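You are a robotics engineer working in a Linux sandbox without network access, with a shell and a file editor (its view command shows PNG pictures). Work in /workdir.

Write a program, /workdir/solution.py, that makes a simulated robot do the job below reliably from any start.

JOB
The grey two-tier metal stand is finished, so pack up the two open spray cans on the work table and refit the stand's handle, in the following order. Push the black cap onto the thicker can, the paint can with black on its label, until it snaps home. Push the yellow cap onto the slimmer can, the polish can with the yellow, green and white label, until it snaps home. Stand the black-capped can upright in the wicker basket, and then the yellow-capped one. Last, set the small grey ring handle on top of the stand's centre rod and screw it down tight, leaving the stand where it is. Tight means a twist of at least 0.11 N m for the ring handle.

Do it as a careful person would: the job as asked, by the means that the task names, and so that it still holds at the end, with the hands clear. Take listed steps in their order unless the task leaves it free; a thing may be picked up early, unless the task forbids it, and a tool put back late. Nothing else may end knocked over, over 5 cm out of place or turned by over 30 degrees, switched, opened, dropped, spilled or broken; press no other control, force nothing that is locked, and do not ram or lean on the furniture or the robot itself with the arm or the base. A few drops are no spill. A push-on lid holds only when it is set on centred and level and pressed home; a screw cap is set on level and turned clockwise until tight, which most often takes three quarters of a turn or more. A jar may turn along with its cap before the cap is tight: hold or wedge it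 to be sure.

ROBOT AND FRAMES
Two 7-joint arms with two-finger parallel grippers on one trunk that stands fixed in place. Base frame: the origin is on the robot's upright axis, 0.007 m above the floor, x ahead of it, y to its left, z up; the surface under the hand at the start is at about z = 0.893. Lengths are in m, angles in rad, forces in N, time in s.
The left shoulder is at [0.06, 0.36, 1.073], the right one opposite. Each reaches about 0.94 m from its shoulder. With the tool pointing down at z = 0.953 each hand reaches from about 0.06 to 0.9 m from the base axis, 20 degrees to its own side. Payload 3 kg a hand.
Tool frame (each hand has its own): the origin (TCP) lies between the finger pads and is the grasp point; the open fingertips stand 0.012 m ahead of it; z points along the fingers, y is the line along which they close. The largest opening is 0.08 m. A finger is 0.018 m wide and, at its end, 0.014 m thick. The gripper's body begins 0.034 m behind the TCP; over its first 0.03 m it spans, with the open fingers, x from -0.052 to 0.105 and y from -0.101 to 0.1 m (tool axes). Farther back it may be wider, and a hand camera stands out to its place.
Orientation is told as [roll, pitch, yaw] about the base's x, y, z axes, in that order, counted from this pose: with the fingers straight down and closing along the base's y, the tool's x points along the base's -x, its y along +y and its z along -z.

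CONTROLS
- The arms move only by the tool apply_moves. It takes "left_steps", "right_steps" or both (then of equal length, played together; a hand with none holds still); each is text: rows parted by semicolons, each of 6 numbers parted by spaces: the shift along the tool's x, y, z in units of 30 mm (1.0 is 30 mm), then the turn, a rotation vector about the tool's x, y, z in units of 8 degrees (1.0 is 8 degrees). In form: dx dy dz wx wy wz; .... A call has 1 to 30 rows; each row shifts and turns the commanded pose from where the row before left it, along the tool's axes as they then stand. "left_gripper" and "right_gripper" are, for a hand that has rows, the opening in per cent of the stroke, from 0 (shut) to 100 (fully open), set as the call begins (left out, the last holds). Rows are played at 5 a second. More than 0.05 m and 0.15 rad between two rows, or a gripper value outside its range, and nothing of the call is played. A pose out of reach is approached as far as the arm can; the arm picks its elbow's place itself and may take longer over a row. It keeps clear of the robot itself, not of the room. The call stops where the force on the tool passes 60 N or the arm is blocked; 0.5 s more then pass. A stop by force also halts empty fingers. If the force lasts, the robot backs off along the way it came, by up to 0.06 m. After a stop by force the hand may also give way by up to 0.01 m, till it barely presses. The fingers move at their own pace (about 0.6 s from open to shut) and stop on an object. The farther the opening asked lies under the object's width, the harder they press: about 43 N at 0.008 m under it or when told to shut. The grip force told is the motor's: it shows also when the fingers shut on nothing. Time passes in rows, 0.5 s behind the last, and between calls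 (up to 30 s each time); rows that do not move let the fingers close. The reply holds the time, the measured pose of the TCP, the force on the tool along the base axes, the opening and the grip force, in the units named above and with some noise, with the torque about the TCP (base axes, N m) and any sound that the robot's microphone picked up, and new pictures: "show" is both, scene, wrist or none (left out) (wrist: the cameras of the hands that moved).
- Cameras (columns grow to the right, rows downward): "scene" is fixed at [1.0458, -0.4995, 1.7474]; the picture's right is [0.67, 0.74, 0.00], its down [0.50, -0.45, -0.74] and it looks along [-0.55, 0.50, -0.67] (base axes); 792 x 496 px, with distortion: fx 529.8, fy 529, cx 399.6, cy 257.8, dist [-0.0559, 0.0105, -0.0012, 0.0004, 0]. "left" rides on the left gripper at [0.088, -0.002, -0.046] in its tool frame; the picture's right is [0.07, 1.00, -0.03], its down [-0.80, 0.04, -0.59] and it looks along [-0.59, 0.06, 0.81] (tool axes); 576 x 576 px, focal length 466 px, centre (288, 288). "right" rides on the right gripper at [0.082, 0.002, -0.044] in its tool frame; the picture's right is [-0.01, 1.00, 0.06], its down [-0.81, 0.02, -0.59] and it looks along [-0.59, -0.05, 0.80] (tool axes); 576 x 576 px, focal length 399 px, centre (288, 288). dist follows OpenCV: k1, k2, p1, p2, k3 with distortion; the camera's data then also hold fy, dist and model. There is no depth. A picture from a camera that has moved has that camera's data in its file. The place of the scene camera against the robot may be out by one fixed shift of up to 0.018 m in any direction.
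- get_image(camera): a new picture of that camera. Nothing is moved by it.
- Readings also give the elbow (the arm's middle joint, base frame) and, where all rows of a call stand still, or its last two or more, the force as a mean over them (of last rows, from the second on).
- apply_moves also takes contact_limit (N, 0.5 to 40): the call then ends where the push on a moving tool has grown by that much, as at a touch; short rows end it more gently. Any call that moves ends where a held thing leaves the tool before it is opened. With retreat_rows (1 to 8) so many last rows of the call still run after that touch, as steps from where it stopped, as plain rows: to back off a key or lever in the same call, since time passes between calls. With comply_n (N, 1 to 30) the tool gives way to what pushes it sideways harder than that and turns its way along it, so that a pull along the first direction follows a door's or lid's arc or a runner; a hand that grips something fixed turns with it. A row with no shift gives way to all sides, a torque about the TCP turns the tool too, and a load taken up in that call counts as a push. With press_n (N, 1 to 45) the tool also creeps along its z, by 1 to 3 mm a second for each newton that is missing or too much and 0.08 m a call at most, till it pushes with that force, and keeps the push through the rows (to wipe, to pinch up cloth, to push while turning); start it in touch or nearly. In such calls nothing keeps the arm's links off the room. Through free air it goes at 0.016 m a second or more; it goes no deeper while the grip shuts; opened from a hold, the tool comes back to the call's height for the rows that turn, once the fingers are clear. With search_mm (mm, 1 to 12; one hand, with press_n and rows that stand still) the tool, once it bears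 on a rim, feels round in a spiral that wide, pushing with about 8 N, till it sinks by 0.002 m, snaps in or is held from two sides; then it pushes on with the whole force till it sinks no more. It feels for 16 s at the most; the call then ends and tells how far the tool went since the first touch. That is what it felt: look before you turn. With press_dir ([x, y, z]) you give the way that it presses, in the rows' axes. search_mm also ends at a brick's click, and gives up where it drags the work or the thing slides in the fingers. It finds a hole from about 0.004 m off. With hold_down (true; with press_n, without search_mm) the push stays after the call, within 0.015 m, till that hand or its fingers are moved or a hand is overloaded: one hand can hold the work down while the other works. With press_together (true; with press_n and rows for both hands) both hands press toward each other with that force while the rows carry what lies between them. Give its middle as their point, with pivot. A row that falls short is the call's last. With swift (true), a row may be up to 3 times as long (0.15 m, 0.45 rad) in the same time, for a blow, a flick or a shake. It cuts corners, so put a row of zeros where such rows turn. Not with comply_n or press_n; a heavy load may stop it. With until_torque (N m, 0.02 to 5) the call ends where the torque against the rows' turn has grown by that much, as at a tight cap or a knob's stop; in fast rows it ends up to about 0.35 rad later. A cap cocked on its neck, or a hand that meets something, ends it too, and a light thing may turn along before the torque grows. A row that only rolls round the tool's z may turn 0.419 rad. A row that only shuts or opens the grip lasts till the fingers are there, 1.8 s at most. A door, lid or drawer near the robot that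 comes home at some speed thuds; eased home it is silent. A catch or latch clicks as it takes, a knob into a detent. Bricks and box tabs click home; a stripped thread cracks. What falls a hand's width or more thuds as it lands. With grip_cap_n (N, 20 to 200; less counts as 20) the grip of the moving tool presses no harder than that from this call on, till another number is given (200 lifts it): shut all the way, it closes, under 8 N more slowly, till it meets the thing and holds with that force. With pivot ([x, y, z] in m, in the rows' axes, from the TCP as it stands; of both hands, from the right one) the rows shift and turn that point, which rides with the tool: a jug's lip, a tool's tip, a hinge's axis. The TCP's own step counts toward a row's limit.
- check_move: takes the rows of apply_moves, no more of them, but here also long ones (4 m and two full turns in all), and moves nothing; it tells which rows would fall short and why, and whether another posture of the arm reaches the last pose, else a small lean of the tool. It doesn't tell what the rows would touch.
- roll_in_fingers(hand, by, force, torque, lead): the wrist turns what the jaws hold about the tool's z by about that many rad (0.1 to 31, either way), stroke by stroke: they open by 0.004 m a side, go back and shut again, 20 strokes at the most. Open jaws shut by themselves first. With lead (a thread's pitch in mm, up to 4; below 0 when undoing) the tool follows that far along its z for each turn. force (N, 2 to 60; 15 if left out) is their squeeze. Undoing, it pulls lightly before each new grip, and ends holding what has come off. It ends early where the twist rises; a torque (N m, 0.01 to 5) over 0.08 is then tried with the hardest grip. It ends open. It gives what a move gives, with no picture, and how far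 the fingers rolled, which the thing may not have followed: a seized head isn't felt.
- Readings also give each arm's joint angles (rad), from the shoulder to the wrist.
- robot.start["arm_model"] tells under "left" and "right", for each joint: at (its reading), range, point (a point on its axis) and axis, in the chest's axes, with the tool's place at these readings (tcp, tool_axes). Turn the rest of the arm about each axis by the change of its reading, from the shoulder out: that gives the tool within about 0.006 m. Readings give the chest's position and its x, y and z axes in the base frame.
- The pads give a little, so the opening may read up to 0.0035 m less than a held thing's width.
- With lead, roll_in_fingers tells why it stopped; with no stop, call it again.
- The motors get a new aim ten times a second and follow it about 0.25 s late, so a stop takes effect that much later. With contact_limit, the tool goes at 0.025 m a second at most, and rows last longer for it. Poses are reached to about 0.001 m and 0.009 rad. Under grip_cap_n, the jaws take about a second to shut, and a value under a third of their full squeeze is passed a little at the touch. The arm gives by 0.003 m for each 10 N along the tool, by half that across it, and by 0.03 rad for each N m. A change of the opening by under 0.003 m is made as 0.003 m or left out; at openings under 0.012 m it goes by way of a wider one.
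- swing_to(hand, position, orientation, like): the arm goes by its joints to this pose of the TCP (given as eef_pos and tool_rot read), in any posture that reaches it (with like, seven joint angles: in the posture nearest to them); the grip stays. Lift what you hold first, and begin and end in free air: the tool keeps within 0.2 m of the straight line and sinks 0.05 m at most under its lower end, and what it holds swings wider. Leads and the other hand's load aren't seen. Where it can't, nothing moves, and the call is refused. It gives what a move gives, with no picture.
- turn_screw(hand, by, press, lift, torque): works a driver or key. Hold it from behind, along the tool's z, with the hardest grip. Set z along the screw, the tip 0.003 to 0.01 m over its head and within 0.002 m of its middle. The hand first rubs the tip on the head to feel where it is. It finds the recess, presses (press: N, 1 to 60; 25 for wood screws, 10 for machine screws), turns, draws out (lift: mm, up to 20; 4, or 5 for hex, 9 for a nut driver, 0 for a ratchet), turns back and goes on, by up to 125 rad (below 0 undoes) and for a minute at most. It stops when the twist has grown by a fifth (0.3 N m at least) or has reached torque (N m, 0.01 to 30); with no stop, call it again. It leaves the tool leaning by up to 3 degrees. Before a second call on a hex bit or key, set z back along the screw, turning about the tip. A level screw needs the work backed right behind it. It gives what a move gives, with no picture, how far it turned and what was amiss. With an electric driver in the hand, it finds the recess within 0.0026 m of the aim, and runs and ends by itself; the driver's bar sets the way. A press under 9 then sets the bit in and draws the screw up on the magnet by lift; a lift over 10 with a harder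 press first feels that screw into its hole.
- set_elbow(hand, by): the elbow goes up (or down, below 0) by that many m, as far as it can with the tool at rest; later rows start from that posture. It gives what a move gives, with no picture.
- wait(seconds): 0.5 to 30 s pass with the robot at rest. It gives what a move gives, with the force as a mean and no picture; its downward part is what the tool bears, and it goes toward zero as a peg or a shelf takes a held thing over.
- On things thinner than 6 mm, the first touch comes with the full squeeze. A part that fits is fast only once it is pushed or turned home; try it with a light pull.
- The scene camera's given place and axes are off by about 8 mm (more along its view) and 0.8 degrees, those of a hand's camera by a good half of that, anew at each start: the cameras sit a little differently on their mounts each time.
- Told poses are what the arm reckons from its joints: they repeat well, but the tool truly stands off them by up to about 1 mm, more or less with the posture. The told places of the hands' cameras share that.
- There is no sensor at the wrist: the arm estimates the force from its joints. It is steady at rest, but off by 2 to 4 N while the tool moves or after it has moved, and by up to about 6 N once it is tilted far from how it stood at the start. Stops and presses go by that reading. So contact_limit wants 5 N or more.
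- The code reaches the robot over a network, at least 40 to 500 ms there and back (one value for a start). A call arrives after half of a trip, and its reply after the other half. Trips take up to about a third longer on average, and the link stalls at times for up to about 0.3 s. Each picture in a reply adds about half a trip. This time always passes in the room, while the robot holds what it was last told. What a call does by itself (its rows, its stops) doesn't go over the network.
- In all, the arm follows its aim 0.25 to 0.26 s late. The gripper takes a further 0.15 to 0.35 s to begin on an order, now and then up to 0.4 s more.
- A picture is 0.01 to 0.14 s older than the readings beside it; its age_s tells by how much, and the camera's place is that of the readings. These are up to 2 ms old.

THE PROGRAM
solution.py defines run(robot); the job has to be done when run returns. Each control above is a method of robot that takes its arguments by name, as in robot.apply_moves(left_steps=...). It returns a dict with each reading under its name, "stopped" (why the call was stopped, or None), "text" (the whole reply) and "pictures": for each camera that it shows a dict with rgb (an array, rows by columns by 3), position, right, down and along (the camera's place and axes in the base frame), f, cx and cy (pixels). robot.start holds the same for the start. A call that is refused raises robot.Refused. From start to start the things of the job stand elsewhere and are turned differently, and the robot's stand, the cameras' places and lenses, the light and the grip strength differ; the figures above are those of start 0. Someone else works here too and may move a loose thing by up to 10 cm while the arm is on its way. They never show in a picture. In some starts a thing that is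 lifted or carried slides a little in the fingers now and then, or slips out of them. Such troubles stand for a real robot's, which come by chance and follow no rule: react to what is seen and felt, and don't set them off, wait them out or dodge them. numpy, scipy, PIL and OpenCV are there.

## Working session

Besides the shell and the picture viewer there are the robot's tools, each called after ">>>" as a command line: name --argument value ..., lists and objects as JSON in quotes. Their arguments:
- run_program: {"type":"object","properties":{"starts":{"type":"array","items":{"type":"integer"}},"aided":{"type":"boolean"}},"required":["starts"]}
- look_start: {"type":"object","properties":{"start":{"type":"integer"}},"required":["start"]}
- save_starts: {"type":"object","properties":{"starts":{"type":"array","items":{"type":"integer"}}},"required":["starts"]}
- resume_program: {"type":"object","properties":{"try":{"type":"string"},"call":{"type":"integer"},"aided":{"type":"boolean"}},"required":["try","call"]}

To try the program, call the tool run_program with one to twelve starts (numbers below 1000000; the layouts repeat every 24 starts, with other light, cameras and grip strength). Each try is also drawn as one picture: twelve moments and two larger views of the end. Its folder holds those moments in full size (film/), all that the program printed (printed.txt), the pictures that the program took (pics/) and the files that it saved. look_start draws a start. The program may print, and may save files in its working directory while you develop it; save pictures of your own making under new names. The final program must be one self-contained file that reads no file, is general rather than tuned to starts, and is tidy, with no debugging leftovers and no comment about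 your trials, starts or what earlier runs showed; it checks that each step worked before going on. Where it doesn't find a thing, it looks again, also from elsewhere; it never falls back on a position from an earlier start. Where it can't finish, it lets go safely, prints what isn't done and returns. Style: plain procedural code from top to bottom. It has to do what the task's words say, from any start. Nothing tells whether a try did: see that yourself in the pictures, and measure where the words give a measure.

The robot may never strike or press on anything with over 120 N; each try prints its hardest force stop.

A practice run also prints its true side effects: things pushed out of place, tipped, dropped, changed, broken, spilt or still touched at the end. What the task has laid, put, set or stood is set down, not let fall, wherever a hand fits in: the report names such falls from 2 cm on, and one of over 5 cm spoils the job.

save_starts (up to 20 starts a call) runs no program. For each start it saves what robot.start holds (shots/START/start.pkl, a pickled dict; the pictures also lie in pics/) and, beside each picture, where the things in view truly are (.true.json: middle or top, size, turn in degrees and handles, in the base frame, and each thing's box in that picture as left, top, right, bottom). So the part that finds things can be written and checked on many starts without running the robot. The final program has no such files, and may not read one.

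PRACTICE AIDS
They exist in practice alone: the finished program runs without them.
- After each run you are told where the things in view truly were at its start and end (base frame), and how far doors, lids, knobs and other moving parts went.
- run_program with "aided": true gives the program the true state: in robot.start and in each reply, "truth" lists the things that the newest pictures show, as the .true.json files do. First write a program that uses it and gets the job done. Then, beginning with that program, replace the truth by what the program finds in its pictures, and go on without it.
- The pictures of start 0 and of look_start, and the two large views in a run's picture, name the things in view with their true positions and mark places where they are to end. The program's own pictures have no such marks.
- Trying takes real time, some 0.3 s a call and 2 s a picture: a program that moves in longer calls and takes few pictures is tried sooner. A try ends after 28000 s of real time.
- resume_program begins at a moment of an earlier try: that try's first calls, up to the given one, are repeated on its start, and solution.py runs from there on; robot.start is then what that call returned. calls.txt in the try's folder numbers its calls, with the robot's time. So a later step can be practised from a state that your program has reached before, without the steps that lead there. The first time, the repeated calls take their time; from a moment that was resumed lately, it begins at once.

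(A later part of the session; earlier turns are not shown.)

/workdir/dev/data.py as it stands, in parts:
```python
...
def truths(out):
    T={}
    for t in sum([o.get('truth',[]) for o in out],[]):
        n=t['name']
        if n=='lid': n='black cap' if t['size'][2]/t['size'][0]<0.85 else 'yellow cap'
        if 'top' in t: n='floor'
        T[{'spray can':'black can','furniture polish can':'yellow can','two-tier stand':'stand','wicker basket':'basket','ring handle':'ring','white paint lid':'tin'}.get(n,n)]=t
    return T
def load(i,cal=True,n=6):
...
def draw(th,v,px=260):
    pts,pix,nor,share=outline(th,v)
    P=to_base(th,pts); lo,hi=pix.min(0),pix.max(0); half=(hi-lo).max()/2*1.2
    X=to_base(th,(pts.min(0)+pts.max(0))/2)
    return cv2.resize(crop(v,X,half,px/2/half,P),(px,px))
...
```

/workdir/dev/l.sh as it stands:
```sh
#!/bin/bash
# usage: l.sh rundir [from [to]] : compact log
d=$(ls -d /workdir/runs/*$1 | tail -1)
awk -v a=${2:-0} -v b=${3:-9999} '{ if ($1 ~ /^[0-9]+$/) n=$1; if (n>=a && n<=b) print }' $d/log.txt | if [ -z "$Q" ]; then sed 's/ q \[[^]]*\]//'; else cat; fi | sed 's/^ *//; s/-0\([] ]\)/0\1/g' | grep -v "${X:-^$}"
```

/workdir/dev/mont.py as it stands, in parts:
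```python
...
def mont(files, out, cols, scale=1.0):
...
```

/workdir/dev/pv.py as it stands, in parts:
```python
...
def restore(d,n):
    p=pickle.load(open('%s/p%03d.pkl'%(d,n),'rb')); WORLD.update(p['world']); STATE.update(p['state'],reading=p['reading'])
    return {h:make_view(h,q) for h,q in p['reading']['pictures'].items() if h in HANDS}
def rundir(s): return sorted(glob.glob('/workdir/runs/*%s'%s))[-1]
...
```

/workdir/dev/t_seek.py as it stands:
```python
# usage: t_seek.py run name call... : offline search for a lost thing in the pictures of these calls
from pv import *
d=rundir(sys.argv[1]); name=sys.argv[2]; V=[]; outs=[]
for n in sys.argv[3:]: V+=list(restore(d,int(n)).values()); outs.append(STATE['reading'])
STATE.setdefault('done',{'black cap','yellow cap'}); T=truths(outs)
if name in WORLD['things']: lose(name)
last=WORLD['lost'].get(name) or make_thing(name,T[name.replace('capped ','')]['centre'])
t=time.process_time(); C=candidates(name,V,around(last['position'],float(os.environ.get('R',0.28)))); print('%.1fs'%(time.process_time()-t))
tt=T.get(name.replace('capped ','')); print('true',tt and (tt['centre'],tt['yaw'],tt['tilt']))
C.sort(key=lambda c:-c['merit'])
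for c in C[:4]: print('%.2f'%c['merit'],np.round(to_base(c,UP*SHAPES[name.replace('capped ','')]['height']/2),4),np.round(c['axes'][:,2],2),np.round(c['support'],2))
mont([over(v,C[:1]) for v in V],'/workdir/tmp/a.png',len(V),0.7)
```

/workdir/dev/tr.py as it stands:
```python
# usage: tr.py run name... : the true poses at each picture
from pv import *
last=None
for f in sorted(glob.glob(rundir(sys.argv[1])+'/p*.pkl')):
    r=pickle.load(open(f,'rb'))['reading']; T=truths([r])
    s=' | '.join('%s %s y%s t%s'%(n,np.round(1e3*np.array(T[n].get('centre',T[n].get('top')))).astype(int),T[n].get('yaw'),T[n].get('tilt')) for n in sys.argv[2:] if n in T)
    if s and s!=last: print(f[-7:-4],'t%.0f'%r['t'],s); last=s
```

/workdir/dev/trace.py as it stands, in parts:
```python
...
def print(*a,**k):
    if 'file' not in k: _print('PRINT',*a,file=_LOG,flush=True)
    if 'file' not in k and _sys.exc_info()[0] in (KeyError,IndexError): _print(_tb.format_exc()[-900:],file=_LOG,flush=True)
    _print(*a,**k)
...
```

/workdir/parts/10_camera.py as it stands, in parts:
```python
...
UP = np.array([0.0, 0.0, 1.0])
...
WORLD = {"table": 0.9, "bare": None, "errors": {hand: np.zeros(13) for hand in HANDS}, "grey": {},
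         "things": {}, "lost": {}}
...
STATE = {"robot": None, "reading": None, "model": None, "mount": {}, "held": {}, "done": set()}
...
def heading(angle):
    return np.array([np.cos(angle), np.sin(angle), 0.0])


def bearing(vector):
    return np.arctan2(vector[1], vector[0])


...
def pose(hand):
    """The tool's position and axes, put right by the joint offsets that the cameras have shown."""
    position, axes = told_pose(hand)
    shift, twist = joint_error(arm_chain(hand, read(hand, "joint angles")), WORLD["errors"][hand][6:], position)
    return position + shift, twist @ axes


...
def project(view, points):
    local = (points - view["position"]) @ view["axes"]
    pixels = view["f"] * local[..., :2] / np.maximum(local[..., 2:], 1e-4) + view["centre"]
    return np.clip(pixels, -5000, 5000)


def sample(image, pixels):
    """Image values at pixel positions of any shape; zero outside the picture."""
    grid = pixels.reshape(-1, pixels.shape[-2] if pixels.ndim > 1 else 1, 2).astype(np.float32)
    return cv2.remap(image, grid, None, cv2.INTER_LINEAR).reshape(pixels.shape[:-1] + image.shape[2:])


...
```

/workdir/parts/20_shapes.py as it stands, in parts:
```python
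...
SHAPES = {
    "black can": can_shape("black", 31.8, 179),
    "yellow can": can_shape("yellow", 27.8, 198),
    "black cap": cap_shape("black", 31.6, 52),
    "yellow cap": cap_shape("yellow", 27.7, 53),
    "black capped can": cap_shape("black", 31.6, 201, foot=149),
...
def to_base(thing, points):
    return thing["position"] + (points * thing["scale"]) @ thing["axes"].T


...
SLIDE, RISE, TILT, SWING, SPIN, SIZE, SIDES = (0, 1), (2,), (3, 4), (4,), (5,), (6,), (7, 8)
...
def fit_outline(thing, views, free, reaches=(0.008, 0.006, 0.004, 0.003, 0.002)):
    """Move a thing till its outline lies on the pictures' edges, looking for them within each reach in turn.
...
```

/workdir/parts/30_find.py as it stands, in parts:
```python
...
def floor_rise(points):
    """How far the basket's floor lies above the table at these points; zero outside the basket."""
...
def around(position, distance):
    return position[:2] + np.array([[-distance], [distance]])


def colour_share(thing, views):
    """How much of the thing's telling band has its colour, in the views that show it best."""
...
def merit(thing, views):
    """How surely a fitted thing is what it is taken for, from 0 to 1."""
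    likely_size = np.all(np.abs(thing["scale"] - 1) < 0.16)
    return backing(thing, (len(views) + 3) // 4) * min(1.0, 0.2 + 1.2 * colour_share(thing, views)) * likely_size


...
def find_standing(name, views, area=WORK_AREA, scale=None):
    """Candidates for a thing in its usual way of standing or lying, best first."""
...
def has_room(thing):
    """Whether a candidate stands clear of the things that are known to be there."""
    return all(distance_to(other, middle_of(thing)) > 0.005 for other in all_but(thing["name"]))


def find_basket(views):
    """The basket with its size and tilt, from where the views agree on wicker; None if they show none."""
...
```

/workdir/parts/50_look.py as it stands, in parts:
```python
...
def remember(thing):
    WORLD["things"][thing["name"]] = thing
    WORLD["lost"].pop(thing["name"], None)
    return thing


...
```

```bash
cd /workdir && X='point_camera|park|look_round|measure_basket|raise_elbow|let_go|check_load' dev/l.sh 033_start66 113 270 | cut -c1-150; cd dev; python3 tr.py 033_start66 'black can' | tail -12
```

```text
114 t274 go<travel<take r [679 -93 1060] [0 76 -46] F [0 0 0] Tz-0.03 w80.0
115 t275 look<take<take r [678 -94 1061] [0 76 -46] F [0 1 0] Tz0.02 w80.0
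remember: black capped can [615 -29 897] m0.69 s0.960 err[-0.6 0.8 2.1] tilt 0.0/0 
116 t277 go<take<take r [668 -82 1055] [0 76 -45] F [0 -1 2] Tz-0.01 w80.0
117 t280 take<take<set_in_basket r [621 -34 1038] [0 76 -45] F [0 0 2] Tz-0.07 w80.0
118 t282 set_fingers<take<take r [620 -34 1038] [1 76 -44] F [0 -1 0] Tz-0.06 w63.0
119 t284 go<take<take r [620 -34 1052] [-1 76 -46] F [0 0 -5] Tz-0.04 w63.0
121 t287 go<travel<hover r [620 -34 1198] [-2 76 -46] F [0 1 2] Tz0.22 w13.0 heard: thud, thud STOP 6 (right hand): the held thing left the tool
122 t289 check_load<go<travel r [620 -34 1198] [-1 76 -46] F [-1 2 2] Tz0.08 w0.0
PRINT Trying again, since the black capped can slipped out of the fingers.
124 t293 go<travel<point_camera r [416 3 1301] [7 -2 -28] F [1 -1 -1] Tz0.02 w0.0
125 t294 look<look_round<known r [417 3 1301] [6 -2 -28] F [0 1 0] Tz0.02 w0.0
127 t298 go<travel<point_camera r [513 -100 1290] [-2 6 27] F [-2 0 1] Tz-0.09 w0.0
128 t299 look<look_round<known r [513 -100 1290] [-1 6 27] F [0 1 2] Tz-0.04 w0.0
130 t302 go<travel<point_camera r [564 -222 1303] [-8 -2 83] F [2 1 2] Tz0.06 w0.0
131 t303 look<look_round<known r [564 -222 1303] [-8 -2 83] F [2 1 2] Tz0.07 w0.0
remember: black capped can [634 -50 928] m0.88 s0.960 err[-2.5 2.0 1.5] tilt 90.0/90 
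take black capped can r c1.0 t0 r c1.0 t13
132 t310 set_fingers<take<take r [564 -222 1303] [-8 -2 83] F [0 2 1] Tz-0.01 w80.0
134 t314 go<travel<take r [701 -118 1014] [1 0 134] F [0 0 0] Tz0.10 w80.0
135 t315 look<take<take r [700 -118 1014] [1 0 134] F [0 0 0] Tz0.08 w80.0
remember: black capped can [636 -49 928] m0.95 s0.960 err[-1.6 1.8 1.5] tilt 90.0/90 
136 t316 go<take<take r [701 -117 999] [1 0 134] F [-1 1 3] Tz0.08 w80.0
137 t320 take<take<stand_up r [701 -119 928] [1 0 134] F [1 1 1] Tz0.10 w80.0
138 t322 set_fingers<take<take r [701 -119 929] [0 0 134] F [-1 2 0] Tz-0.03 w63.0
139 t323 go<take<take r [700 -117 942] [1 0 134] F [-1 0 -3] Tz-0.11 w63.0
141 t329 go<travel<hover r [641 -22 1012] [-57 90 93] F [3 3 -2] Tz-0.72 w63.0
142 t330 touch_down<set_down<stand_up r [643 -20 1003] [127 90 -83] F [-1 3 1] Tz-0.53 w63.0
143 t333 touch_down<set_down<stand_up r [643 -20 990] [136 90 -74] F [-1 1 1] Tz-0.26 w63.0 STOP 10 (right hand): touch
144 t334 check_load<touch_down<set_down r [643 -20 990] [137 90 -73] F [-1 1 1] Tz-0.25 w63.0
remember: black capped can [643 -20 896] m-1.00 s0.960 err[-54.3 93.6 54.8] tilt 0.3/90 
145 t335 set_fingers<let_go<set_down r [643 -20 990] [-171 89 -22] F [1 3 2] Tz-0.58 w80.0
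146 t337 let_go<set_down<stand_up r [626 -10 990] [-171 89 -21] F [2 1 2] Tz-0.43 w80.0
147 t339 let_go<set_down<stand_up r [574 19 989] [-170 89 -20] F [1 1 3] Tz-0.45 w80.0
remember: black capped can [642 -20 897] m-1.00 s0.960 err[-55.4 93.0 56.1] tilt 0.0/90 
148 t340 look<set_down<stand_up r [574 19 989] [-172 89 -22] F [1 1 3] Tz-0.45 w80.0
remember: black capped can [645 -20 897] m0.78 s0.960 err[0.7 -0.3 2.1] tilt 0.0/0 
150 t348 go<travel<point_camera r [451 -157 1101] [-30 -9 41] F [0 3 2] Tz-0.18 w80.0
151 t354 go<travel<point_camera r [534 -511 1316] [-4 7 -34] F [0 2 0] Tz0.09 w80.0
152 t355 look<measure_basket<set_in_basket r [534 -511 1316] [-5 6 -34] F [0 2 0] Tz0.06 w80.0
154 t358 go<travel<point_camera r [613 -506 1302] [-5 11 -94] F [0 0 1] Tz-0.05 w80.0
155 t359 look<measure_basket<set_in_basket r [613 -506 1302] [-5 11 -94] F [0 0 1] Tz-0.04 w80.0
157 t367 go<travel<point_camera r [636 -568 1306] [1 22 84] F [0 1 4] Tz0.11 w80.0
158 t368 go<travel<point_camera r [636 -570 1305] [3 23 90] F [0 1 1] Tz-0.01 w80.0
159 t369 look<measure_basket<set_in_basket r [636 -570 1305] [3 23 90] F [0 1 1] Tz0.01 w80.0
161 t373 go<travel<point_camera r [550 -628 1328] [2 10 29] F [0 3 -1] Tz-0.06 w80.0
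162 t374 look<measure_basket<set_in_basket r [550 -628 1328] [2 10 29] F [0 3 0] Tz-0.05 w80.0
remember: basket [602 -576 914] m1.00 s0.951 err[-0.4 -0.7 0.3] tilt 5.4/5 
take black capped can r c1.1 t-76 r c1.2 t-76
164 t381 go<travel<take r [687 -99 1058] [-1 76 -62] F [1 0 2] Tz0.15 w80.0
165 t382 look<take<take r [687 -99 1058] [-1 76 -62] F [0 0 2] Tz0.07 w80.0
remember: black capped can [644 -20 897] m0.70 s0.960 err[-0.3 0.3 2.1] tilt 0.0/0 
166 t383 go<take<take r [680 -85 1055] [0 76 -60] F [0 0 2] Tz0.04 w80.0
167 t387 take<take<set_in_basket r [647 -26 1039] [0 76 -60] F [-1 -1 1] Tz-0.24 w80.0
168 t389 set_fingers<take<take r [647 -26 1039] [0 76 -60] F [1 -1 2] Tz-0.12 w62.8
169 t390 go<take<take r [647 -25 1053] [0 76 -61] F [0 0 -4] Tz-0.06 w62.8
171 t394 go<travel<hover r [647 -25 1158] [1 76 -60] F [-2 0 2] Tz-0.23 w0.0 STOP 4 (right hand): the held thing left the tool
172 t395 check_load<go<travel r [647 -24 1158] [1 76 -60] F [-2 0 1] Tz-0.23 w0.0
PRINT Trying again, since the black capped can slipped out of the fingers.
173 t397 rise<look_round<known r [646 -24 1228] [0 76 -60] F [0 1 0] Tz0.00 w0.0
175 t402 go<travel<point_camera r [445 16 1301] [7 -2 -28] F [-1 2 1] Tz-0.04 w0.0
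176 t403 look<look_round<known r [446 16 1301] [6 -1 -28] F [-1 2 1] Tz-0.04 w0.0
178 t406 go<travel<point_camera r [542 -87 1291] [-2 6 28] F [0 1 3] Tz-0.06 w0.0
179 t407 look<look_round<known r [541 -86 1291] [-2 6 28] F [0 1 3] Tz-0.04 w0.0
181 t411 go<travel<point_camera r [590 -211 1304] [-8 -2 82] F [1 4 1] Tz-0.04 w0.0
182 t412 look<look_round<known r [590 -211 1304] [-8 -2 82] F [1 4 1] Tz-0.02 w0.0
remember: black capped can [645 -20 897] m0.74 s0.960 err[-1.4 0.0 2.1] tilt 0.0/0 
184 t422 go<travel<point_camera r [531 -512 1314] [-4 6 -34] F [0 1 1] Tz0.09 w0.0
185 t423 look<measure_basket<set_in_basket r [531 -512 1314] [-4 7 -34] F [0 2 1] Tz0.08 w0.0
187 t427 go<travel<point_camera r [612 -505 1303] [-5 10 -94] F [-2 2 1] Tz-0.10 w0.0
188 t428 look<measure_basket<set_in_basket r [612 -505 1303] [-5 10 -94] F [-2 1 2] Tz-0.12 w0.0
190 t436 go<travel<point_camera r [636 -567 1305] [1 22 84] F [1 1 2] Tz-0.04 w0.0
191 t437 go<travel<point_camera r [637 -570 1305] [3 23 91] F [1 3 1] Tz-0.05 w0.0
192 t438 look<measure_basket<set_in_basket r [637 -570 1305] [3 23 91] F [1 3 1] Tz-0.06 w0.0
194 t442 go<travel<point_camera r [551 -627 1328] [1 10 29] F [0 0 1] Tz-0.10 w0.0
195 t443 look<measure_basket<set_in_basket r [551 -627 1328] [1 10 29] F [1 0 1] Tz-0.09 w0.0
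remember: basket [602 -577 914] m1.00 s0.950 err[-0.5 -0.8 0.3] tilt 5.4/5 
take black capped can r c1.1 t-76 r c1.2 t-76
196 t445 set_fingers<take<take r [551 -627 1328] [1 10 29] F [1 0 1] Tz-0.10 w79.6
198 t451 go<travel<take r [686 -96 1061] [0 76 -60] F [1 0 4] Tz-0.12 w79.6
199 t452 look<take<take r [686 -97 1061] [0 76 -60] F [0 0 4] Tz-0.14 w79.6
remember: black capped can [645 -19 897] m0.72 s0.960 err[-0.9 0.6 2.1] tilt 0.0/0 
200 t454 go<take<take r [683 -84 1056] [-1 76 -61] F [1 0 1] Tz0.06 w79.6
201 t457 take<take<set_in_basket r [648 -26 1038] [-1 76 -61] F [0 -1 2] Tz-0.09 w79.6
202 t459 set_fingers<take<take r [648 -25 1038] [-1 76 -61] F [1 0 3] Tz-0.07 w62.8
203 t461 go<take<take r [648 -25 1053] [1 76 -59] F [-1 0 -3] Tz-0.23 w62.8
205 t464 go<travel<hover r [648 -26 1157] [1 76 -59] F [2 1 1] Tz0.16 w0.0 STOP 4 (right hand): the held thing left the tool
206 t466 check_load<go<travel r [648 -25 1157] [1 76 -59] F [0 3 1] Tz0.04 w0.0
PRINT Trying again, since the black capped can slipped out of the fingers.
207 t468 rise<look_round<known r [648 -26 1227] [1 76 -59] F [1 1 0] Tz-0.01 w0.0
209 t472 go<travel<point_camera r [447 16 1302] [6 -2 -28] F [1 1 1] Tz-0.06 w0.0
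210 t473 look<look_round<known r [447 16 1302] [6 -2 -28] F [1 1 0] Tz-0.04 w0.0
212 t477 go<travel<point_camera r [543 -88 1290] [-2 6 28] F [-1 2 1] Tz-0.02 w0.0
213 t478 look<look_round<known r [543 -88 1290] [-2 6 27] F [-1 2 1] Tz-0.02 w0.0
215 t482 go<travel<point_camera r [591 -212 1304] [-8 -2 82] F [-1 3 1] Tz0.08 w0.0
216 t483 look<look_round<known r [591 -212 1304] [-8 -2 82] F [-1 3 1] Tz0.09 w0.0
remember: black capped can [650 -23 897] m0.71 s0.960 err[-0.8 -0.1 2.1] tilt 0.0/0 
218 t493 go<travel<point_camera r [531 -513 1314] [-4 6 -34] F [1 1 3] Tz-0.02 w0.0
219 t494 look<measure_basket<set_in_basket r [532 -513 1314] [-4 6 -34] F [1 1 3] Tz-0.04 w0.0
221 t497 go<travel<point_camera r [613 -505 1303] [-4 10 -94] F [-1 0 1] Tz0.18 w0.0
222 t498 look<measure_basket<set_in_basket r [613 -505 1303] [-4 10 -94] F [0 1 2] Tz0.18 w0.0
224 t506 go<travel<point_camera r [636 -568 1305] [1 22 84] F [0 2 2] Tz-0.09 w0.0
225 t507 go<travel<point_camera r [636 -570 1306] [3 23 91] F [1 3 2] Tz-0.09 w0.0
226 t508 look<measure_basket<set_in_basket r [636 -570 1306] [3 23 91] F [1 3 2] Tz-0.07 w0.0
228 t512 go<travel<point_camera r [551 -627 1328] [1 10 29] F [1 1 0] Tz-0.01 w0.0
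229 t513 look<measure_basket<set_in_basket r [551 -627 1328] [1 10 29] F [1 1 0] Tz-0.01 w0.0
remember: basket [602 -576 914] m1.00 s0.949 err[-0.3 -0.7 0.4] tilt 5.5/5 
take black capped can r c1.1 t-76 r c1.2 t-76
230 t515 set_fingers<take<take r [550 -627 1328] [1 10 29] F [1 1 0] Tz0.00 w79.8
232 t521 go<travel<take r [695 -101 1060] [0 76 -60] F [0 0 0] Tz-0.12 w79.8
233 t522 look<take<take r [694 -101 1060] [0 76 -60] F [0 0 0] Tz-0.08 w79.8
remember: black capped can [650 -22 897] m0.71 s0.960 err[-0.6 0.6 2.1] tilt 0.0/0 
234 t524 go<take<take r [687 -86 1056] [0 76 -59] F [-1 -2 1] Tz-0.16 w79.8
235 t527 take<take<set_in_basket r [654 -30 1039] [0 76 -60] F [0 -1 2] Tz-0.10 w79.8
236 t529 set_fingers<take<take r [654 -29 1039] [-1 76 -60] F [0 0 1] Tz-0.12 w63.0
237 t531 go<take<take r [653 -28 1052] [0 76 -60] F [1 0 -5] Tz-0.01 w63.0
239 t538 go<travel<hover r [564 -475 1157] [-14 72 -69] F [-1 1 -3] Tz-0.09 w63.0
241 t544 go<travel<point_camera l [517 -195 1274] [6 -32 -81] F [-2 1 -2] Tz0.20 w80.0
242 t545 look<watch<set_in_basket r [564 -474 1157] [-14 72 -69] F [2 0 -2] Tz0.05 w63.0
measure_load: [-136.0 0.0 39.9] sup 0 | black capped can [557 -482 1015] m-1.00 s0.960 err[0.3 0.0 1.9] tilt 5.4/6 
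243 t550 touch_down<set_in_basket<pack_can r [564 -473 1069] [-14 72 -69] F [0 0 -2] Tz0.05 w63.0
244 t553 touch_down<set_in_basket<pack_can r [563 -473 1056] [-16 72 -70] F [0 0 -3] Tz0.03 w63.0 STOP 9 (right hand): touch
245 t554 check_load<touch_down<set_in_basket r [563 -473 1056] [-16 72 -70] F [0 1 -2] Tz-0.06 w63.0
remember: black capped can [555 -480 914] m-1.00 s0.960 err[-1.1 1.3 -99.3] tilt 5.5/6 
246 t556 set_fingers<let_go<set_in_basket r [563 -473 1056] [-16 72 -71] F [-1 0 0] Tz-0.11 w79.8
247 t557 let_go<set_in_basket<pack_can r [574 -488 1062] [-16 72 -71] F [1 1 -1] Tz0.00 w79.8
248 t559 let_go<set_in_basket<pack_can r [608 -535 1080] [-16 72 -70] F [-1 0 2] Tz-0.22 w79.8
remember: black capped can [556 -481 915] m-1.00 s0.960 err[-0.3 0.9 -98.8] tilt 5.5/6 
249 t560 rise<set_in_basket<pack_can r [608 -535 1102] [-16 72 -71] F [1 1 -1] Tz0.10 w79.8
251 t566 go<travel<park l [340 414 1398] [0 0 0] F [-1 -1 0] Tz0.07 w80.0
253 t571 go<travel<point_camera r [531 -511 1315] [-5 6 -34] F [0 1 2] Tz0.03 w79.8
254 t572 look<measure_basket<check_basket r [531 -511 1315] [-5 6 -34] F [0 1 2] Tz0.02 w79.8
256 t576 go<travel<point_camera r [612 -506 1303] [-4 11 -94] F [-2 1 2] Tz-0.13 w79.8
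257 t577 look<measure_basket<check_basket r [612 -506 1303] [-4 11 -94] F [-2 1 2] Tz-0.15 w79.8
259 t584 go<travel<point_camera r [637 -567 1306] [1 22 84] F [0 3 1] Tz0.05 w79.8
260 t586 go<travel<point_camera r [637 -569 1305] [3 23 91] F [1 0 2] Tz-0.11 w79.8
261 t587 look<measure_basket<check_basket r [637 -569 1305] [3 23 91] F [1 0 2] Tz-0.13 w79.8
263 t591 go<travel<point_camera r [550 -627 1328] [1 10 29] F [1 2 0] Tz-0.15 w79.8
264 t592 look<measure_basket<check_basket r [551 -627 1328] [1 10 29] F [1 2 0] Tz-0.15 w79.8
remember: basket [603 -576 914] m1.00 s0.954 err[0.5 -0.7 -0.4] tilt 6.3/6 
remember: black capped can [552 -659 951] m0.56 s0.960 err[-16.9 -101.7 -44.6] tilt 90.0/6 
PRINT Trying again, since the black capped can does not stand in the basket.
take black capped can
PRINT Trying again, since no hand can get at the black capped can.
take black capped can
PRINT Trying again, since no hand can get at the black capped can.
take black capped can
PRINT Trying again, since no hand can get at the black capped can.
take black capped can
PRINT Trying again, since no hand can get at the black capped can.
266 t602 go<travel<park r [340 -414 1396] [0 0 0] F [1 2 2] Tz0.05 w79.8
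PRINT Not done: stand the black-capped can in the basket.
PRINT Not done: stand the yellow-capped can in the basket.
PRINT Not done: screw the ring handle onto the stand.
cpu 78
001 t1 black can [616 -30 981] y170.0 t0
125 t294 black can [ 697 -113  927] y-136.0 t90
148 t340 black can [644 -20 981] y-174.0 t0
176 t403 black can [646 -20 981] y-175.0 t0
210 t473 black can [651 -23 981] y-171.0 t0
242 t545 black can [ 559 -474 1099] y-166.0 t6
254 t572 black can [ 555 -472  996] y-166.0 t6
```

```bash
cd /workdir && sed -i 's/grep -v "/grep -E -v "/' dev/l.sh && export X='point_camera|park|look_round|measure_basket|raise_elbow|let_go<.*<.*|check_load|go<take|take<take<[a-z_]* ' && dev/l.sh 033_start61 106 192 | cut -c1-130; cd dev; python3 tr.py 033_start61 'black can' 'black cap' floor | tail -7
```

```text
106 t244 set_fingers<take<take r [723 -85 1054] [1 84 -68] F [-2 0 0] Tz-0.29 w70.8
109 t252 go<travel<hover r [682 -285 1264] [-20 82 -91] F [-1 0 -1] Tz-0.06 w20.0 heard: pop, thud STOP 14 (right hand): the held 
PRINT Trying again, since the black capped can slipped out of the fingers.
remember: black can [724 -81 895] m0.68 s1.082 err[1.2 1.8 -0.1] tilt 0.0/0 
PRINT Trying again, since the black cap has come off its can.
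remember: black cap [865 -279 951] m0.83 s1.082 err[142.7 -197.0 -158.8] tilt 180.0/0 
take black cap r c3.0 t-60 r c3.6 t30
129 t295 set_fingers<take<take r [572 -446 1282] [2 1 42] F [-1 0 1] Tz-0.06 w79.7
131 t302 go<travel<take r [773 -280 1038] [-21 46 132] F [1 0 0] Tz0.06 w79.7
132 t304 go<travel<take r [788 -252 979] [0 60 159] F [0 -1 -1] Tz0.00 w79.7
133 t305 look<take<take r [789 -252 979] [0 60 160] F [1 0 -1] Tz-0.07 w79.7
remember: black cap [864 -279 951] m0.83 s1.082 err[0.4 0.5 0.2] tilt 180.0/180 
136 t312 set_fingers<take<take r [858 -279 938] [0 60 164] F [1 1 0] Tz-0.23 w69.4
139 t318 go<travel<hover r [729 -212 958] [0 -30 120] F [0 -2 0] Tz-0.24 w69.4
140 t319 touch_down<set_down<stand_up r [728 -212 948] [0 -30 120] F [-2 -1 0] Tz-0.04 w69.4
141 t322 touch_down<set_down<stand_up r [728 -212 936] [0 -30 120] F [-1 -1 1] Tz-0.12 w69.4 STOP 9 (right hand): touch
remember: black cap [735 -224 931] m-1.00 s1.082 err[-142.6 80.1 8.0] tilt 90.0/180 
143 t324 set_fingers<let_go<set_down r [728 -212 937] [0 -30 120] F [0 -1 0] Tz-0.18 w79.9
remember: black cap [736 -224 930] m-1.00 s1.082 err[-141.9 80.0 7.3] tilt 90.0/180 
146 t329 look<set_down<stand_up r [748 -247 1005] [0 -30 120] F [0 -1 0] Tz-0.26 w79.9
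remember: black cap [732 -223 930] m0.87 s1.082 err[-0.6 2.3 -0.7] tilt 90.0/90 
take black can r c0.1 t0 r c0.1 t-0
149 t337 go<travel<take r [725 -82 1143] [0 0 110] F [0 -1 0] Tz-0.14 w79.9
150 t338 look<take<take r [725 -81 1142] [0 0 110] F [1 0 -1] Tz-0.19 w79.9
remember: black can [723 -82 895] m0.78 s1.082 err[-0.0 0.9 -0.1] tilt 0.0/0 
153 t344 set_fingers<take<take r [723 -82 1058] [0 0 112] F [1 0 0] Tz-0.06 w70.8
PRINT Trying again, since the black can slipped out of the fingers.
remember: black can [497 -60 931] m0.65 s1.082 err[11.7 8.6 -0.4] tilt 90.0/90 
take black can r c1.0 t0 l c1.0 t-32
174 t389 set_fingers<take<take r [550 -323 1284] [-5 1 66] F [0 -2 0] Tz-0.08 w79.7
176 t392 go<travel<take r [420 -121 1020] [0 0 38] F [0 -1 -1] Tz-0.10 w79.7
177 t393 look<take<take r [420 -121 1021] [0 0 38] F [0 -1 -1] Tz-0.09 w79.7
remember: black can [495 -58 931] m0.60 s1.082 err[10.8 10.4 -0.4] tilt 90.0/90 
180 t400 set_fingers<take<take r [420 -120 935] [0 0 38] F [1 0 1] Tz-0.10 w70.8
183 t406 go<travel<hover r [443 -137 1013] [-84 90 -14] F [2 1 -10] Tz-0.30 w70.8
184 t407 touch_down<set_down<stand_up r [444 -137 1004] [-71 90 -1] F [1 2 -11] Tz-0.16 w70.8
185 t411 touch_down<set_down<stand_up r [444 -137 977] [-57 90 13] F [2 -1 -6] Tz-0.20 w70.8 STOP 15 (right hand): touch
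187 t414 rise<set_down<stand_up r [444 -137 1008] [-44 90 26] F [2 1 -10] Tz-0.38 w70.8
PRINT Trying again, since the black can found nothing to rest on.
189 t415 go<travel<hover r [443 -136 1012] [-45 90 25] F [2 1 -11] Tz-0.42 w70.8
190 t416 touch_down<set_down<put_aside r [444 -136 1005] [-28 90 42] F [1 1 -10] Tz-0.32 w70.8
191 t421 touch_down<set_down<put_aside r [445 -136 977] [-62 90 8] F [1 1 -6] Tz-0.23 w70.8 STOP 17 (right hand): touch
103 t237 black can [722 -82 992] y7.0 t0 | black cap [ 722  -82 1082] y109.0 t0 | floor [ 647 -562  922] y77.0 tNone
113 t258 black can [723 -83 992] y7.0 t0 | floor [ 647 -562  922] y77.0 tNone
133 t305 black can [723 -83 992] y7.0 t0 | black cap [ 864 -280  923] y-140.0 t180 | floor [ 647 -562  922] y77.0 tNone
146 t329 black can [723 -83 992] y7.0 t0 | black cap [ 719 -201  931] y-150.0 t90 | floor [ 662 -597  923] y70.0 tNone
161 t359 black can [ 409 -129  931] y-51.0 t90 | black cap [ 719 -201  931] y-150.0 t90 | floor [ 662 -597  923] y70.0 tNone
167 t372 black can [ 409 -129  931] y-51.0 t90 | floor [ 662 -597  923] y70.0 tNone
170 t376 black can [ 409 -129  931] y-51.0 t90 | black cap [ 719 -201  931] y-150.0 t90 | floor [ 662 -597  923] y70.0 tNone
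```

```bash
cd /workdir && export X='point_camera|park|look_round|measure_basket|raise_elbow|let_go<.*<.*|check_load|go<take|[0-9] take<take<[a-z_]* ' && dev/l.sh 033_start62 147 240 | cut -c1-130; cd dev; python3 tr.py 033_start62 'yellow can' 'yellow cap' | tail -7
```

```text
147 t330 set_fingers<take<take r [810 8 1064] [0 72 -101] F [2 2 1] Tz0.21 w57.7
150 t338 go<travel<hover r [789 -236 1353] [0 72 -102] F [1 3 2] Tz0.02 w5.5 heard: pop, thud, thud, thud STOP 13 (right hand): th
PRINT Trying again, since the yellow capped can slipped out of the fingers.
remember: yellow can [1018 -276 926] m0.59 s1.011 err[-33.0 11.2 -0.4] tilt 90.0/90 
PRINT Trying again, since the yellow cap has come off its can.
take yellow can r c1.5 t-32 r c1.6 t-46
161 t368 set_fingers<take<take r [665 -388 1285] [-6 3 65] F [2 1 1] Tz-0.17 w79.6
163 t372 go<travel<take r [839 -191 1000] [12 30 165] F [2 0 1] Tz-0.15 w79.6
164 t373 look<take<take r [839 -191 1000] [12 30 165] F [2 0 2] Tz-0.14 w79.6
remember: yellow can [1018 -276 926] m0.53 s1.011 err[-33.4 11.5 -0.4] tilt 90.0/90 
167 t380 set_fingers<take<take r [874 -219 926] [12 29 165] F [0 0 0] Tz-0.14 w58.0
170 t387 go<travel<hover r [759 -240 1076] [-2 -59 102] F [3 2 7] Tz0.19 w58.0
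171 t388 touch_down<set_down<stand_up r [759 -240 1077] [0 -60 101] F [2 4 -3] Tz0.19 w58.0 STOP 2 (right hand): touch
173 t391 touch_down<set_down<stand_up r [758 -239 1074] [1 -60 100] F [0 3 -3] Tz0.21 w58.0 STOP 2 (right hand): touch
175 t393 touch_down<set_down<stand_up r [759 -239 1074] [1 -60 100] F [2 4 -2] Tz0.18 w58.0 STOP 2 (right hand): touch
177 t396 rise<set_down<stand_up r [758 -240 1103] [1 -60 99] F [2 3 -4] Tz0.17 w58.0
PRINT Trying again, since the yellow can found nothing to rest on.
180 t399 go<travel<hover r [758 -240 1073] [0 -59 100] F [2 5 3] Tz0.20 w58.0
181 t400 touch_down<set_down<put_aside r [758 -240 1065] [-1 -59 101] F [2 4 5] Tz0.22 w58.0
182 t403 touch_down<set_down<put_aside r [758 -240 1045] [0 -60 100] F [2 3 0] Tz0.22 w58.0 STOP 11 (right hand): touch
remember: yellow can [757 -239 891] m-1.00 s1.011 err[-200.1 11.4 65.3] tilt 0.5/90 
184 t406 set_fingers<let_go<set_down r [758 -240 1045] [0 -61 100] F [2 3 0] Tz0.14 w79.8 heard: thud
remember: yellow can [758 -240 896] m-1.00 s1.011 err[-199.8 11.0 70.6] tilt 0.0/90 
187 t410 look<set_down<put_aside r [770 -308 1084] [0 -61 100] F [1 2 -1] Tz0.09 w79.8
backing: yellow can 0.09 
PRINT Trying again, since the yellow can is not where it should be.
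remember: yellow can [780 -360 926] m0.61 s1.011 err[-6.2 34.6 -0.4] tilt 90.0/90 
take yellow can r c1.3 t-45 r c1.3 t-46
217 t476 go<travel<take r [742 -147 986] [1 45 101] F [3 0 0] Tz-0.39 w79.8
218 t478 look<take<take r [744 -146 987] [1 45 101] F [2 0 1] Tz-0.19 w79.8
remember: yellow can [779 -361 926] m0.51 s1.011 err[-5.7 34.2 -0.4] tilt 90.0/90 
221 t484 set_fingers<take<take r [754 -206 928] [1 45 100] F [1 1 0] Tz-0.16 w58.2
224 t491 go<travel<hover r [778 -341 1075] [0 -44 90] F [0 2 -4] Tz0.00 w57.7
225 t492 touch_down<set_down<stand_up r [778 -340 1067] [0 -45 90] F [0 3 -2] Tz0.05 w57.7 STOP 1 (right hand): touch
227 t495 touch_down<set_down<stand_up r [778 -341 1067] [0 -45 90] F [2 1 -4] Tz0.11 w57.7 STOP 3 (right hand): touch
229 t498 touch_down<set_down<stand_up r [778 -340 1066] [0 -45 90] F [1 2 -2] Tz0.03 w57.7 STOP 4 (right hand): touch
remember: yellow can [779 -340 910] m-1.00 s1.011 err[9.7 -43.4 83.6] tilt 0.1/90 
231 t500 set_fingers<let_go<set_down r [778 -340 1066] [0 -45 90] F [2 3 -1] Tz0.13 w79.8 heard: thud
remember: yellow can [778 -340 896] m-1.00 s1.011 err[9.2 -44.0 70.6] tilt 0.0/90 
234 t504 look<set_down<stand_up r [778 -397 1123] [0 -45 90] F [2 3 0] Tz0.20 w79.8
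backing: yellow can 0.25 
PRINT Trying again, since the yellow can is not where it should be.
094 t220 yellow can [810  13 997] y105.0 t0
108 t248 yellow can [810  13 997] y105.0 t0 | yellow cap [ 810   13 1092] y16.0 t0
117 t268 yellow can [810  13 997] y105.0 t0
144 t323 yellow can [810  13 997] y105.0 t0 | yellow cap [ 810   13 1092] y16.0 t0
154 t346 yellow can [ 958 -251  926] y69.0 t90
187 t410 yellow can [ 769 -296  926] y9.0 t90
234 t504 yellow can [ 779 -379  926] y-1.0 t90
```

```bash
cd /workdir/dev && sed -i "s/^STATE.setdefault('done'/if 'B' in os.environ: remember(find_basket(V))\nSTATE.setdefault('done'/" t_seek.py && B=1 R=0.12 python3 t_seek.py 033_start66 'black capped can' 254 257 261 264; cat > t_x.py <<'EOF'
from pv import *
d=rundir('033_start66'); V=[]
for n in (254,257,261,264): V+=list(restore(d,n).values())
remember(find_basket(V)); th=WORLD['things']['black capped can']
f=fit_outline(th,V,SLIDE+RISE+TILT); print(f['position'],f['support'],colour_share(f,V),merit(f,V),has_room(f))
for c in find_standing(th['name'],V,around(th['position'],0.12),th['scale']): print(c['position'],c['merit'],c['support'])
mont([draw(f,v,300) for v in V],'/workdir/tmp/a.png',4,1.0)
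EOF
python3 t_x.py
```

```text
2.4s
true ([0.555, -0.472, 0.996], -166.0, 6)
0.56 [ 0.5381 -0.5738  0.9516] [-0.16  0.99  0.  ] [0.56 0.42 0.49 0.4 ]
0.55 [ 0.6283 -0.5417  0.9482] [-0.16  0.99  0.  ] [0.44 0.55 0.51 0.44]
0.50 [ 0.5547 -0.4718  0.9964] [-0.01  0.11  0.99] [0.74 0.65 0.66 0.67]
0.26 [ 0.496  -0.4414  0.9911] [0.01 0.11 0.99] [0.46 0.35 0.17 0.47]
[ 0.5552 -0.4806  0.9123] [0.6381 0.6277 0.7215 0.538 ] 0.35714285714285715 0.4534992115838187 True
[ 0.5553 -0.4814  0.911 ] 0.49819982903344295 [0.742  0.6483 0.6565 0.6716]
[ 0.4955 -0.4505  0.9056] 0.26155082715882194 [0.4581 0.3488 0.1651 0.4708]
[ 0.5848 -0.5352  0.9205] 0.18265656062534877 [0.2844 0.6393 0.5205 0.1848]
[ 0.5402 -0.5534  0.9147] 0.08731120824813843 [0.4058 0.3538 0.339  0.4366]
[ 0.5528 -0.5792  0.9217] 0.08574440479278565 [0.3189 0.4287 0.2585 0.2905]
```

View /workdir/tmp/a.png

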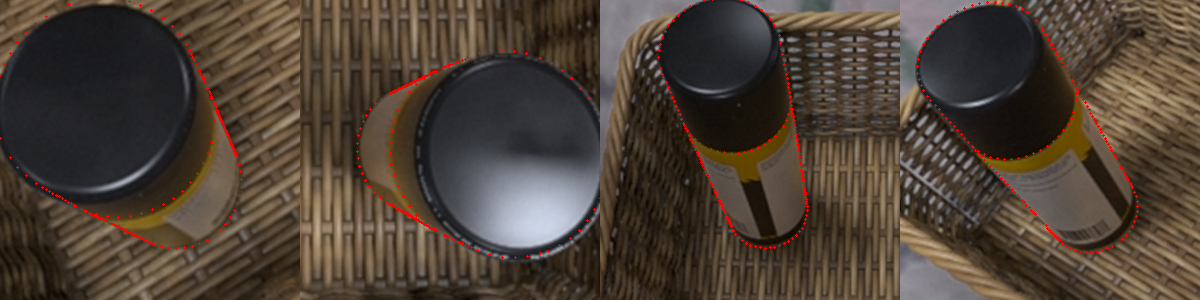

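```bash
cd /workdir/dev && cat > t_x.py <<'EOF'
from pv import *
for d in sorted(glob.glob('/workdir/runs/03[013]_*')):
    L=[int(l.split()[0]) for l in open(d+'/log.txt') if 'look<measure_basket<check' in l][-4:]
    if not L: continue
    V=[]
    for n in L: V+=list(restore(d,n).values())
    s=d[-11:]
    for c in('black','yellow'):
        th=WORLD['things'].get(c+' capped can')
        if not th or not floor_rise(th['position']): continue
        th=fit_outline(fit_outline(th,V,SLIDE,(0.015,0.012,0.008)),V,SLIDE+RISE+TILT); S=[]
        colour, low, high = SHAPES[th["name"]]["colour"]
        for view in V:
            towards = bearing((view["position"] - th["position"]) @ th["axes"])
            band = [heading(towards + angle) * (SHAPES[th["name"]]["radius"] - 0.002) + UP * height for angle in np.linspace(-1, 1, 7) for height in np.linspace(low, high, 4)]
            S.append(sample(view['tones'],project(view, to_base(th, np.array(band)))))
        S=np.vstack(S); s+=' | %s br %s warm %s gr %s'%(c[0],np.percentile(S[:,0],[20,80]).round(2),np.percentile(S[:,1],[20,80]).round(2),np.percentile(S[:,2],[20,80]).round(2))
    W=np.vstack([v['tones'][v['tones'][...,3]>0.9][::50] for v in V]); print(s,'| wick',*[np.percentile(W[:,k],[20,80]).round(2) for k in range(3)])
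EOF
python3 t_x.py
```

```text
030_start49 | b br [-1.01 -0.32] warm [0.24 0.54] gr [0.01 0.12] | wick [-0.89 -0.25] [0.38 0.55] [0.07 0.12]
030_start50 | b br [-1.15 -0.3 ] warm [0.06 0.82] gr [-0.    0.25] | wick [-0.69 -0.08] [0.29 0.41] [0.02 0.05]
030_start51 | b br [-0.97 -0.71] warm [-0.05  0.41] gr [-0.01  0.1 ] | y br [-0.42 -0.1 ] warm [1.15 1.38] gr [0.51 0.64] | wick [-0.71 -0.12] [0.34 0.58] [0.06 0.15]
030_start57 | b br [-1.08 -0.72] warm [0.1  0.29] gr [-0.    0.03] | y br [-0.37 -0.01] warm [1.1  1.34] gr [0.39 0.51] | wick [-0.7  -0.06] [0.34 0.49] [0.03 0.08]
031_start49 | b br [-1.35 -0.86] warm [0.03 0.32] gr [-0.02  0.01] | y br [-0.73 -0.49] warm [1.42 1.8 ] gr [0.47 0.66] | wick [-0.92 -0.3 ] [0.38 0.56] [0.06 0.12]
031_start50 | b br [-1.07 -0.67] warm [-0.03  0.24] gr [-0.01  0.03] | y br [-0.44 -0.14] warm [0.91 1.25] gr [0.29 0.44] | wick [-0.68 -0.05] [0.28 0.42] [0.02 0.05]
031_start53 | b br [-1.18 -0.73] warm [-0.05  0.36] gr [0.01 0.09] | y br [-0.48 -0.14] warm [1.19 1.48] gr [0.51 0.67] | wick [-0.69 -0.03] [0.35 0.54] [0.08 0.15]
031_start58 | b br [-1.27 -0.87] warm [-0.03  0.34] gr [-0.01  0.04] | y br [-0.58 -0.27] warm [1.2  1.58] gr [0.45 0.63] | wick [-0.79 -0.17] [0.29 0.5 ] [0.01 0.06]
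031_start59 | b br [-1.22 -0.9 ] warm [-0.06  0.32] gr [-0.01  0.05] | y br [-0.51 -0.26] warm [1.28 1.67] gr [0.53 0.74] | wick [-0.88 -0.21] [0.41 0.61] [0.11 0.18]
031_start60 | b br [-1.03 -0.57] warm [-0.01  0.34] gr [0.   0.08] | y br [-0.44  0.05] warm [1.43 2.06] gr [0.67 0.93] | wick [-0.69 -0.15] [0.29 0.41] [0.06 0.1 ]
033_start58 | b br [-1.24 -0.87] warm [-0.04  0.32] gr [-0.01  0.04] | y br [-0.53 -0.21] warm [1.21 1.52] gr [0.45 0.6 ] | wick [-0.78 -0.12] [0.3 0.5] [0.01 0.06]
033_start60 | b br [-1.01 -0.54] warm [-0.03  0.48] gr [0.   0.13] | y br [-0.45 -0.06] warm [1.42 1.99] gr [0.64 0.91] | wick [-0.64 -0.12] [0.29 0.42] [0.06 0.1 ]
033_start62 | b br [-1.19 -0.84] warm [-0.08  0.23] gr [-0.02  0.  ] | wick [-0.68 -0.12] [0.3  0.43] [0.03 0.08]
033_start63 | b br [-0.85 -0.58] warm [-0.07  0.29] gr [0.   0.05] | y br [-0.15  0.26] warm [0.89 1.16] gr [0.36 0.47] | wick [-0.57  0.01] [0.39 0.65] [0.08 0.17]
033_start64 | b br [-0.99 -0.71] warm [-0.07  0.49] gr [0.   0.13] | y br [-0.61 -0.39] warm [1.8  2.18] gr [0.8 1. ] | wick [-0.79 -0.22] [0.32 0.57] [0.02 0.08]
033_start65 | b br [-1.02 -0.69] warm [-0.09  0.47] gr [0.   0.06] | y br [-0.57 -0.32] warm [1.75 2.2 ] gr [0.68 0.91] | wick [-0.81 -0.24] [0.35 0.57] [0.02 0.08]
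033_start66 | b br [-1.26 -0.71] warm [0.01 0.46] gr [0.01 0.08] | wick [-0.58 -0.03] [0.36 0.48] [0.04 0.08]
```

```bash
cd /workdir/dev && cat > t_x.py <<'EOF'
from pv import *
for d in sorted(glob.glob('/workdir/runs/02[4-7]_*')+glob.glob('/workdir/runs/03[013]_*')):
    s=''; pops=[l.split()[0] for l in open(d+'/log.txt') if 'pop' in l]
    for l in open(d+'/log.txt'):
        if 'look<watch<set_in' in l or 'look<watch<pack' in l or 'look<measure_load<pack' in l or 'look<pack' in l:
            n=int(l.split()[0]); p=pickle.load(open('%s/p%03d.pkl'%(d,n),'rb')); WORLD.update(p['world']); STATE.update(p['state'],reading=p['reading']); T=truths([p['reading']])
            if 'right' not in STATE['held']: continue
            h=STATE['held']['right']; c=h['name'].split()[0]; P,R=pose('right')
            if c+' can' not in T: continue
            a=np.array(T[c+' can']['centre']); H=T[c+' can']['size'][2]; up=R@h['axes'][:,2]; sc=H/SHAPES[c+' can']['height']
            foot=(149 if c=='black' else 167)*sc
            s+=' | %d %s tcp-foot %.0f'%(n,c[0],1e3*((P-a)@up+H/2)-foot)
            if c+' cap' in T: s+=' capup %.1f'%(1e3*((np.array(T[c+' cap']['centre'])-a)@up+H/2-T[c+' cap']['size'][2]/2)-foot)
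    if s: print(d[-11:],pops,s)
EOF
python3 t_x.py
```

```text
024_start47 []  | 96 b tcp-foot -13 capup -1.3 | 132 y tcp-foot -13 capup -1.1
/024_start6 []  | 103 b tcp-foot -13 capup -1.2 | 138 y tcp-foot -12 capup -0.9
026_start48 []  | 116 b tcp-foot -11 capup -2.3 | 163 b tcp-foot -19 capup -2.3
026_start52 ['126']  | 132 b tcp-foot -10 capup -1.1
026_start53 []  | 87 b tcp-foot -9 capup -1.9 | 124 y tcp-foot 47 capup -1.4
027_start48 []  | 114 b tcp-foot -13 capup -2.3 | 148 y tcp-foot -12 capup -0.4
027_start49 ['91']  | 94 b tcp-foot -7 capup -0.1 | 130 y tcp-foot -10 capup -1.1
027_start50 []  | 115 b tcp-foot -14 capup -2.8 | 153 y tcp-foot -13 capup -0.4
027_start51 []  | 101 b tcp-foot -11 capup -0.8 | 138 y tcp-foot -12 capup -0.5
027_start52 []  | 146 b tcp-foot -10 capup -1.2 | 186 y tcp-foot -10 capup -1.2
027_start53 ['85']  | 88 b tcp-foot -9 capup -244.4 | 124 y tcp-foot -8 capup -0.6
030_start49 []  | 93 b tcp-foot -1 capup -2.0
030_start50 []  | 114 b tcp-foot -2 capup -1.9
030_start51 []  | 97 b tcp-foot -2 capup -0.8 | 131 y tcp-foot -4 capup -1.5
030_start57 []  | 97 b tcp-foot -0 capup -1.1 | 132 y tcp-foot 0 capup 0.0
031_start49 []  | 94 b tcp-foot 1 capup -1.0 | 133 y tcp-foot 1 capup -0.7
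031_start50 ['170']  | 132 b tcp-foot -4 capup -1.6 | 169 y tcp-foot -2 capup -1.2
031_start53 []  | 87 b tcp-foot 0 capup -1.0 | 132 y tcp-foot -2 capup -0.6
031_start58 []  | 136 b tcp-foot -2 capup -1.5 | 173 y tcp-foot 0 capup -0.1
031_start59 []  | 120 b tcp-foot -2 capup -1.8 | 157 y tcp-foot -4 capup -0.8
031_start60 ['162']  | 94 b tcp-foot -2 capup -1.7 | 129 y tcp-foot -1 capup -1.1
033_start58 []  | 132 b tcp-foot -1 capup -1.5 | 229 y tcp-foot -2 capup -1.1
033_start60 []  | 94 b tcp-foot -3 capup -1.7 | 130 y tcp-foot -0 capup -0.1
033_start62 ['150']  | 117 b tcp-foot -3 capup -2.3
033_start63 ['86']  | 125 b tcp-foot 0 capup -2.3 | 159 y tcp-foot 11 capup -0.4
033_start64 []  | 113 b tcp-foot -1 capup -2.0 | 147 y tcp-foot -1 capup -1.4
033_start65 ['144']  | 113 b tcp-foot -1 capup -1.3 | 179 y tcp-foot 8 capup -2.2
033_start66 []  | 242 b tcp-foot 0 capup -1.8
```

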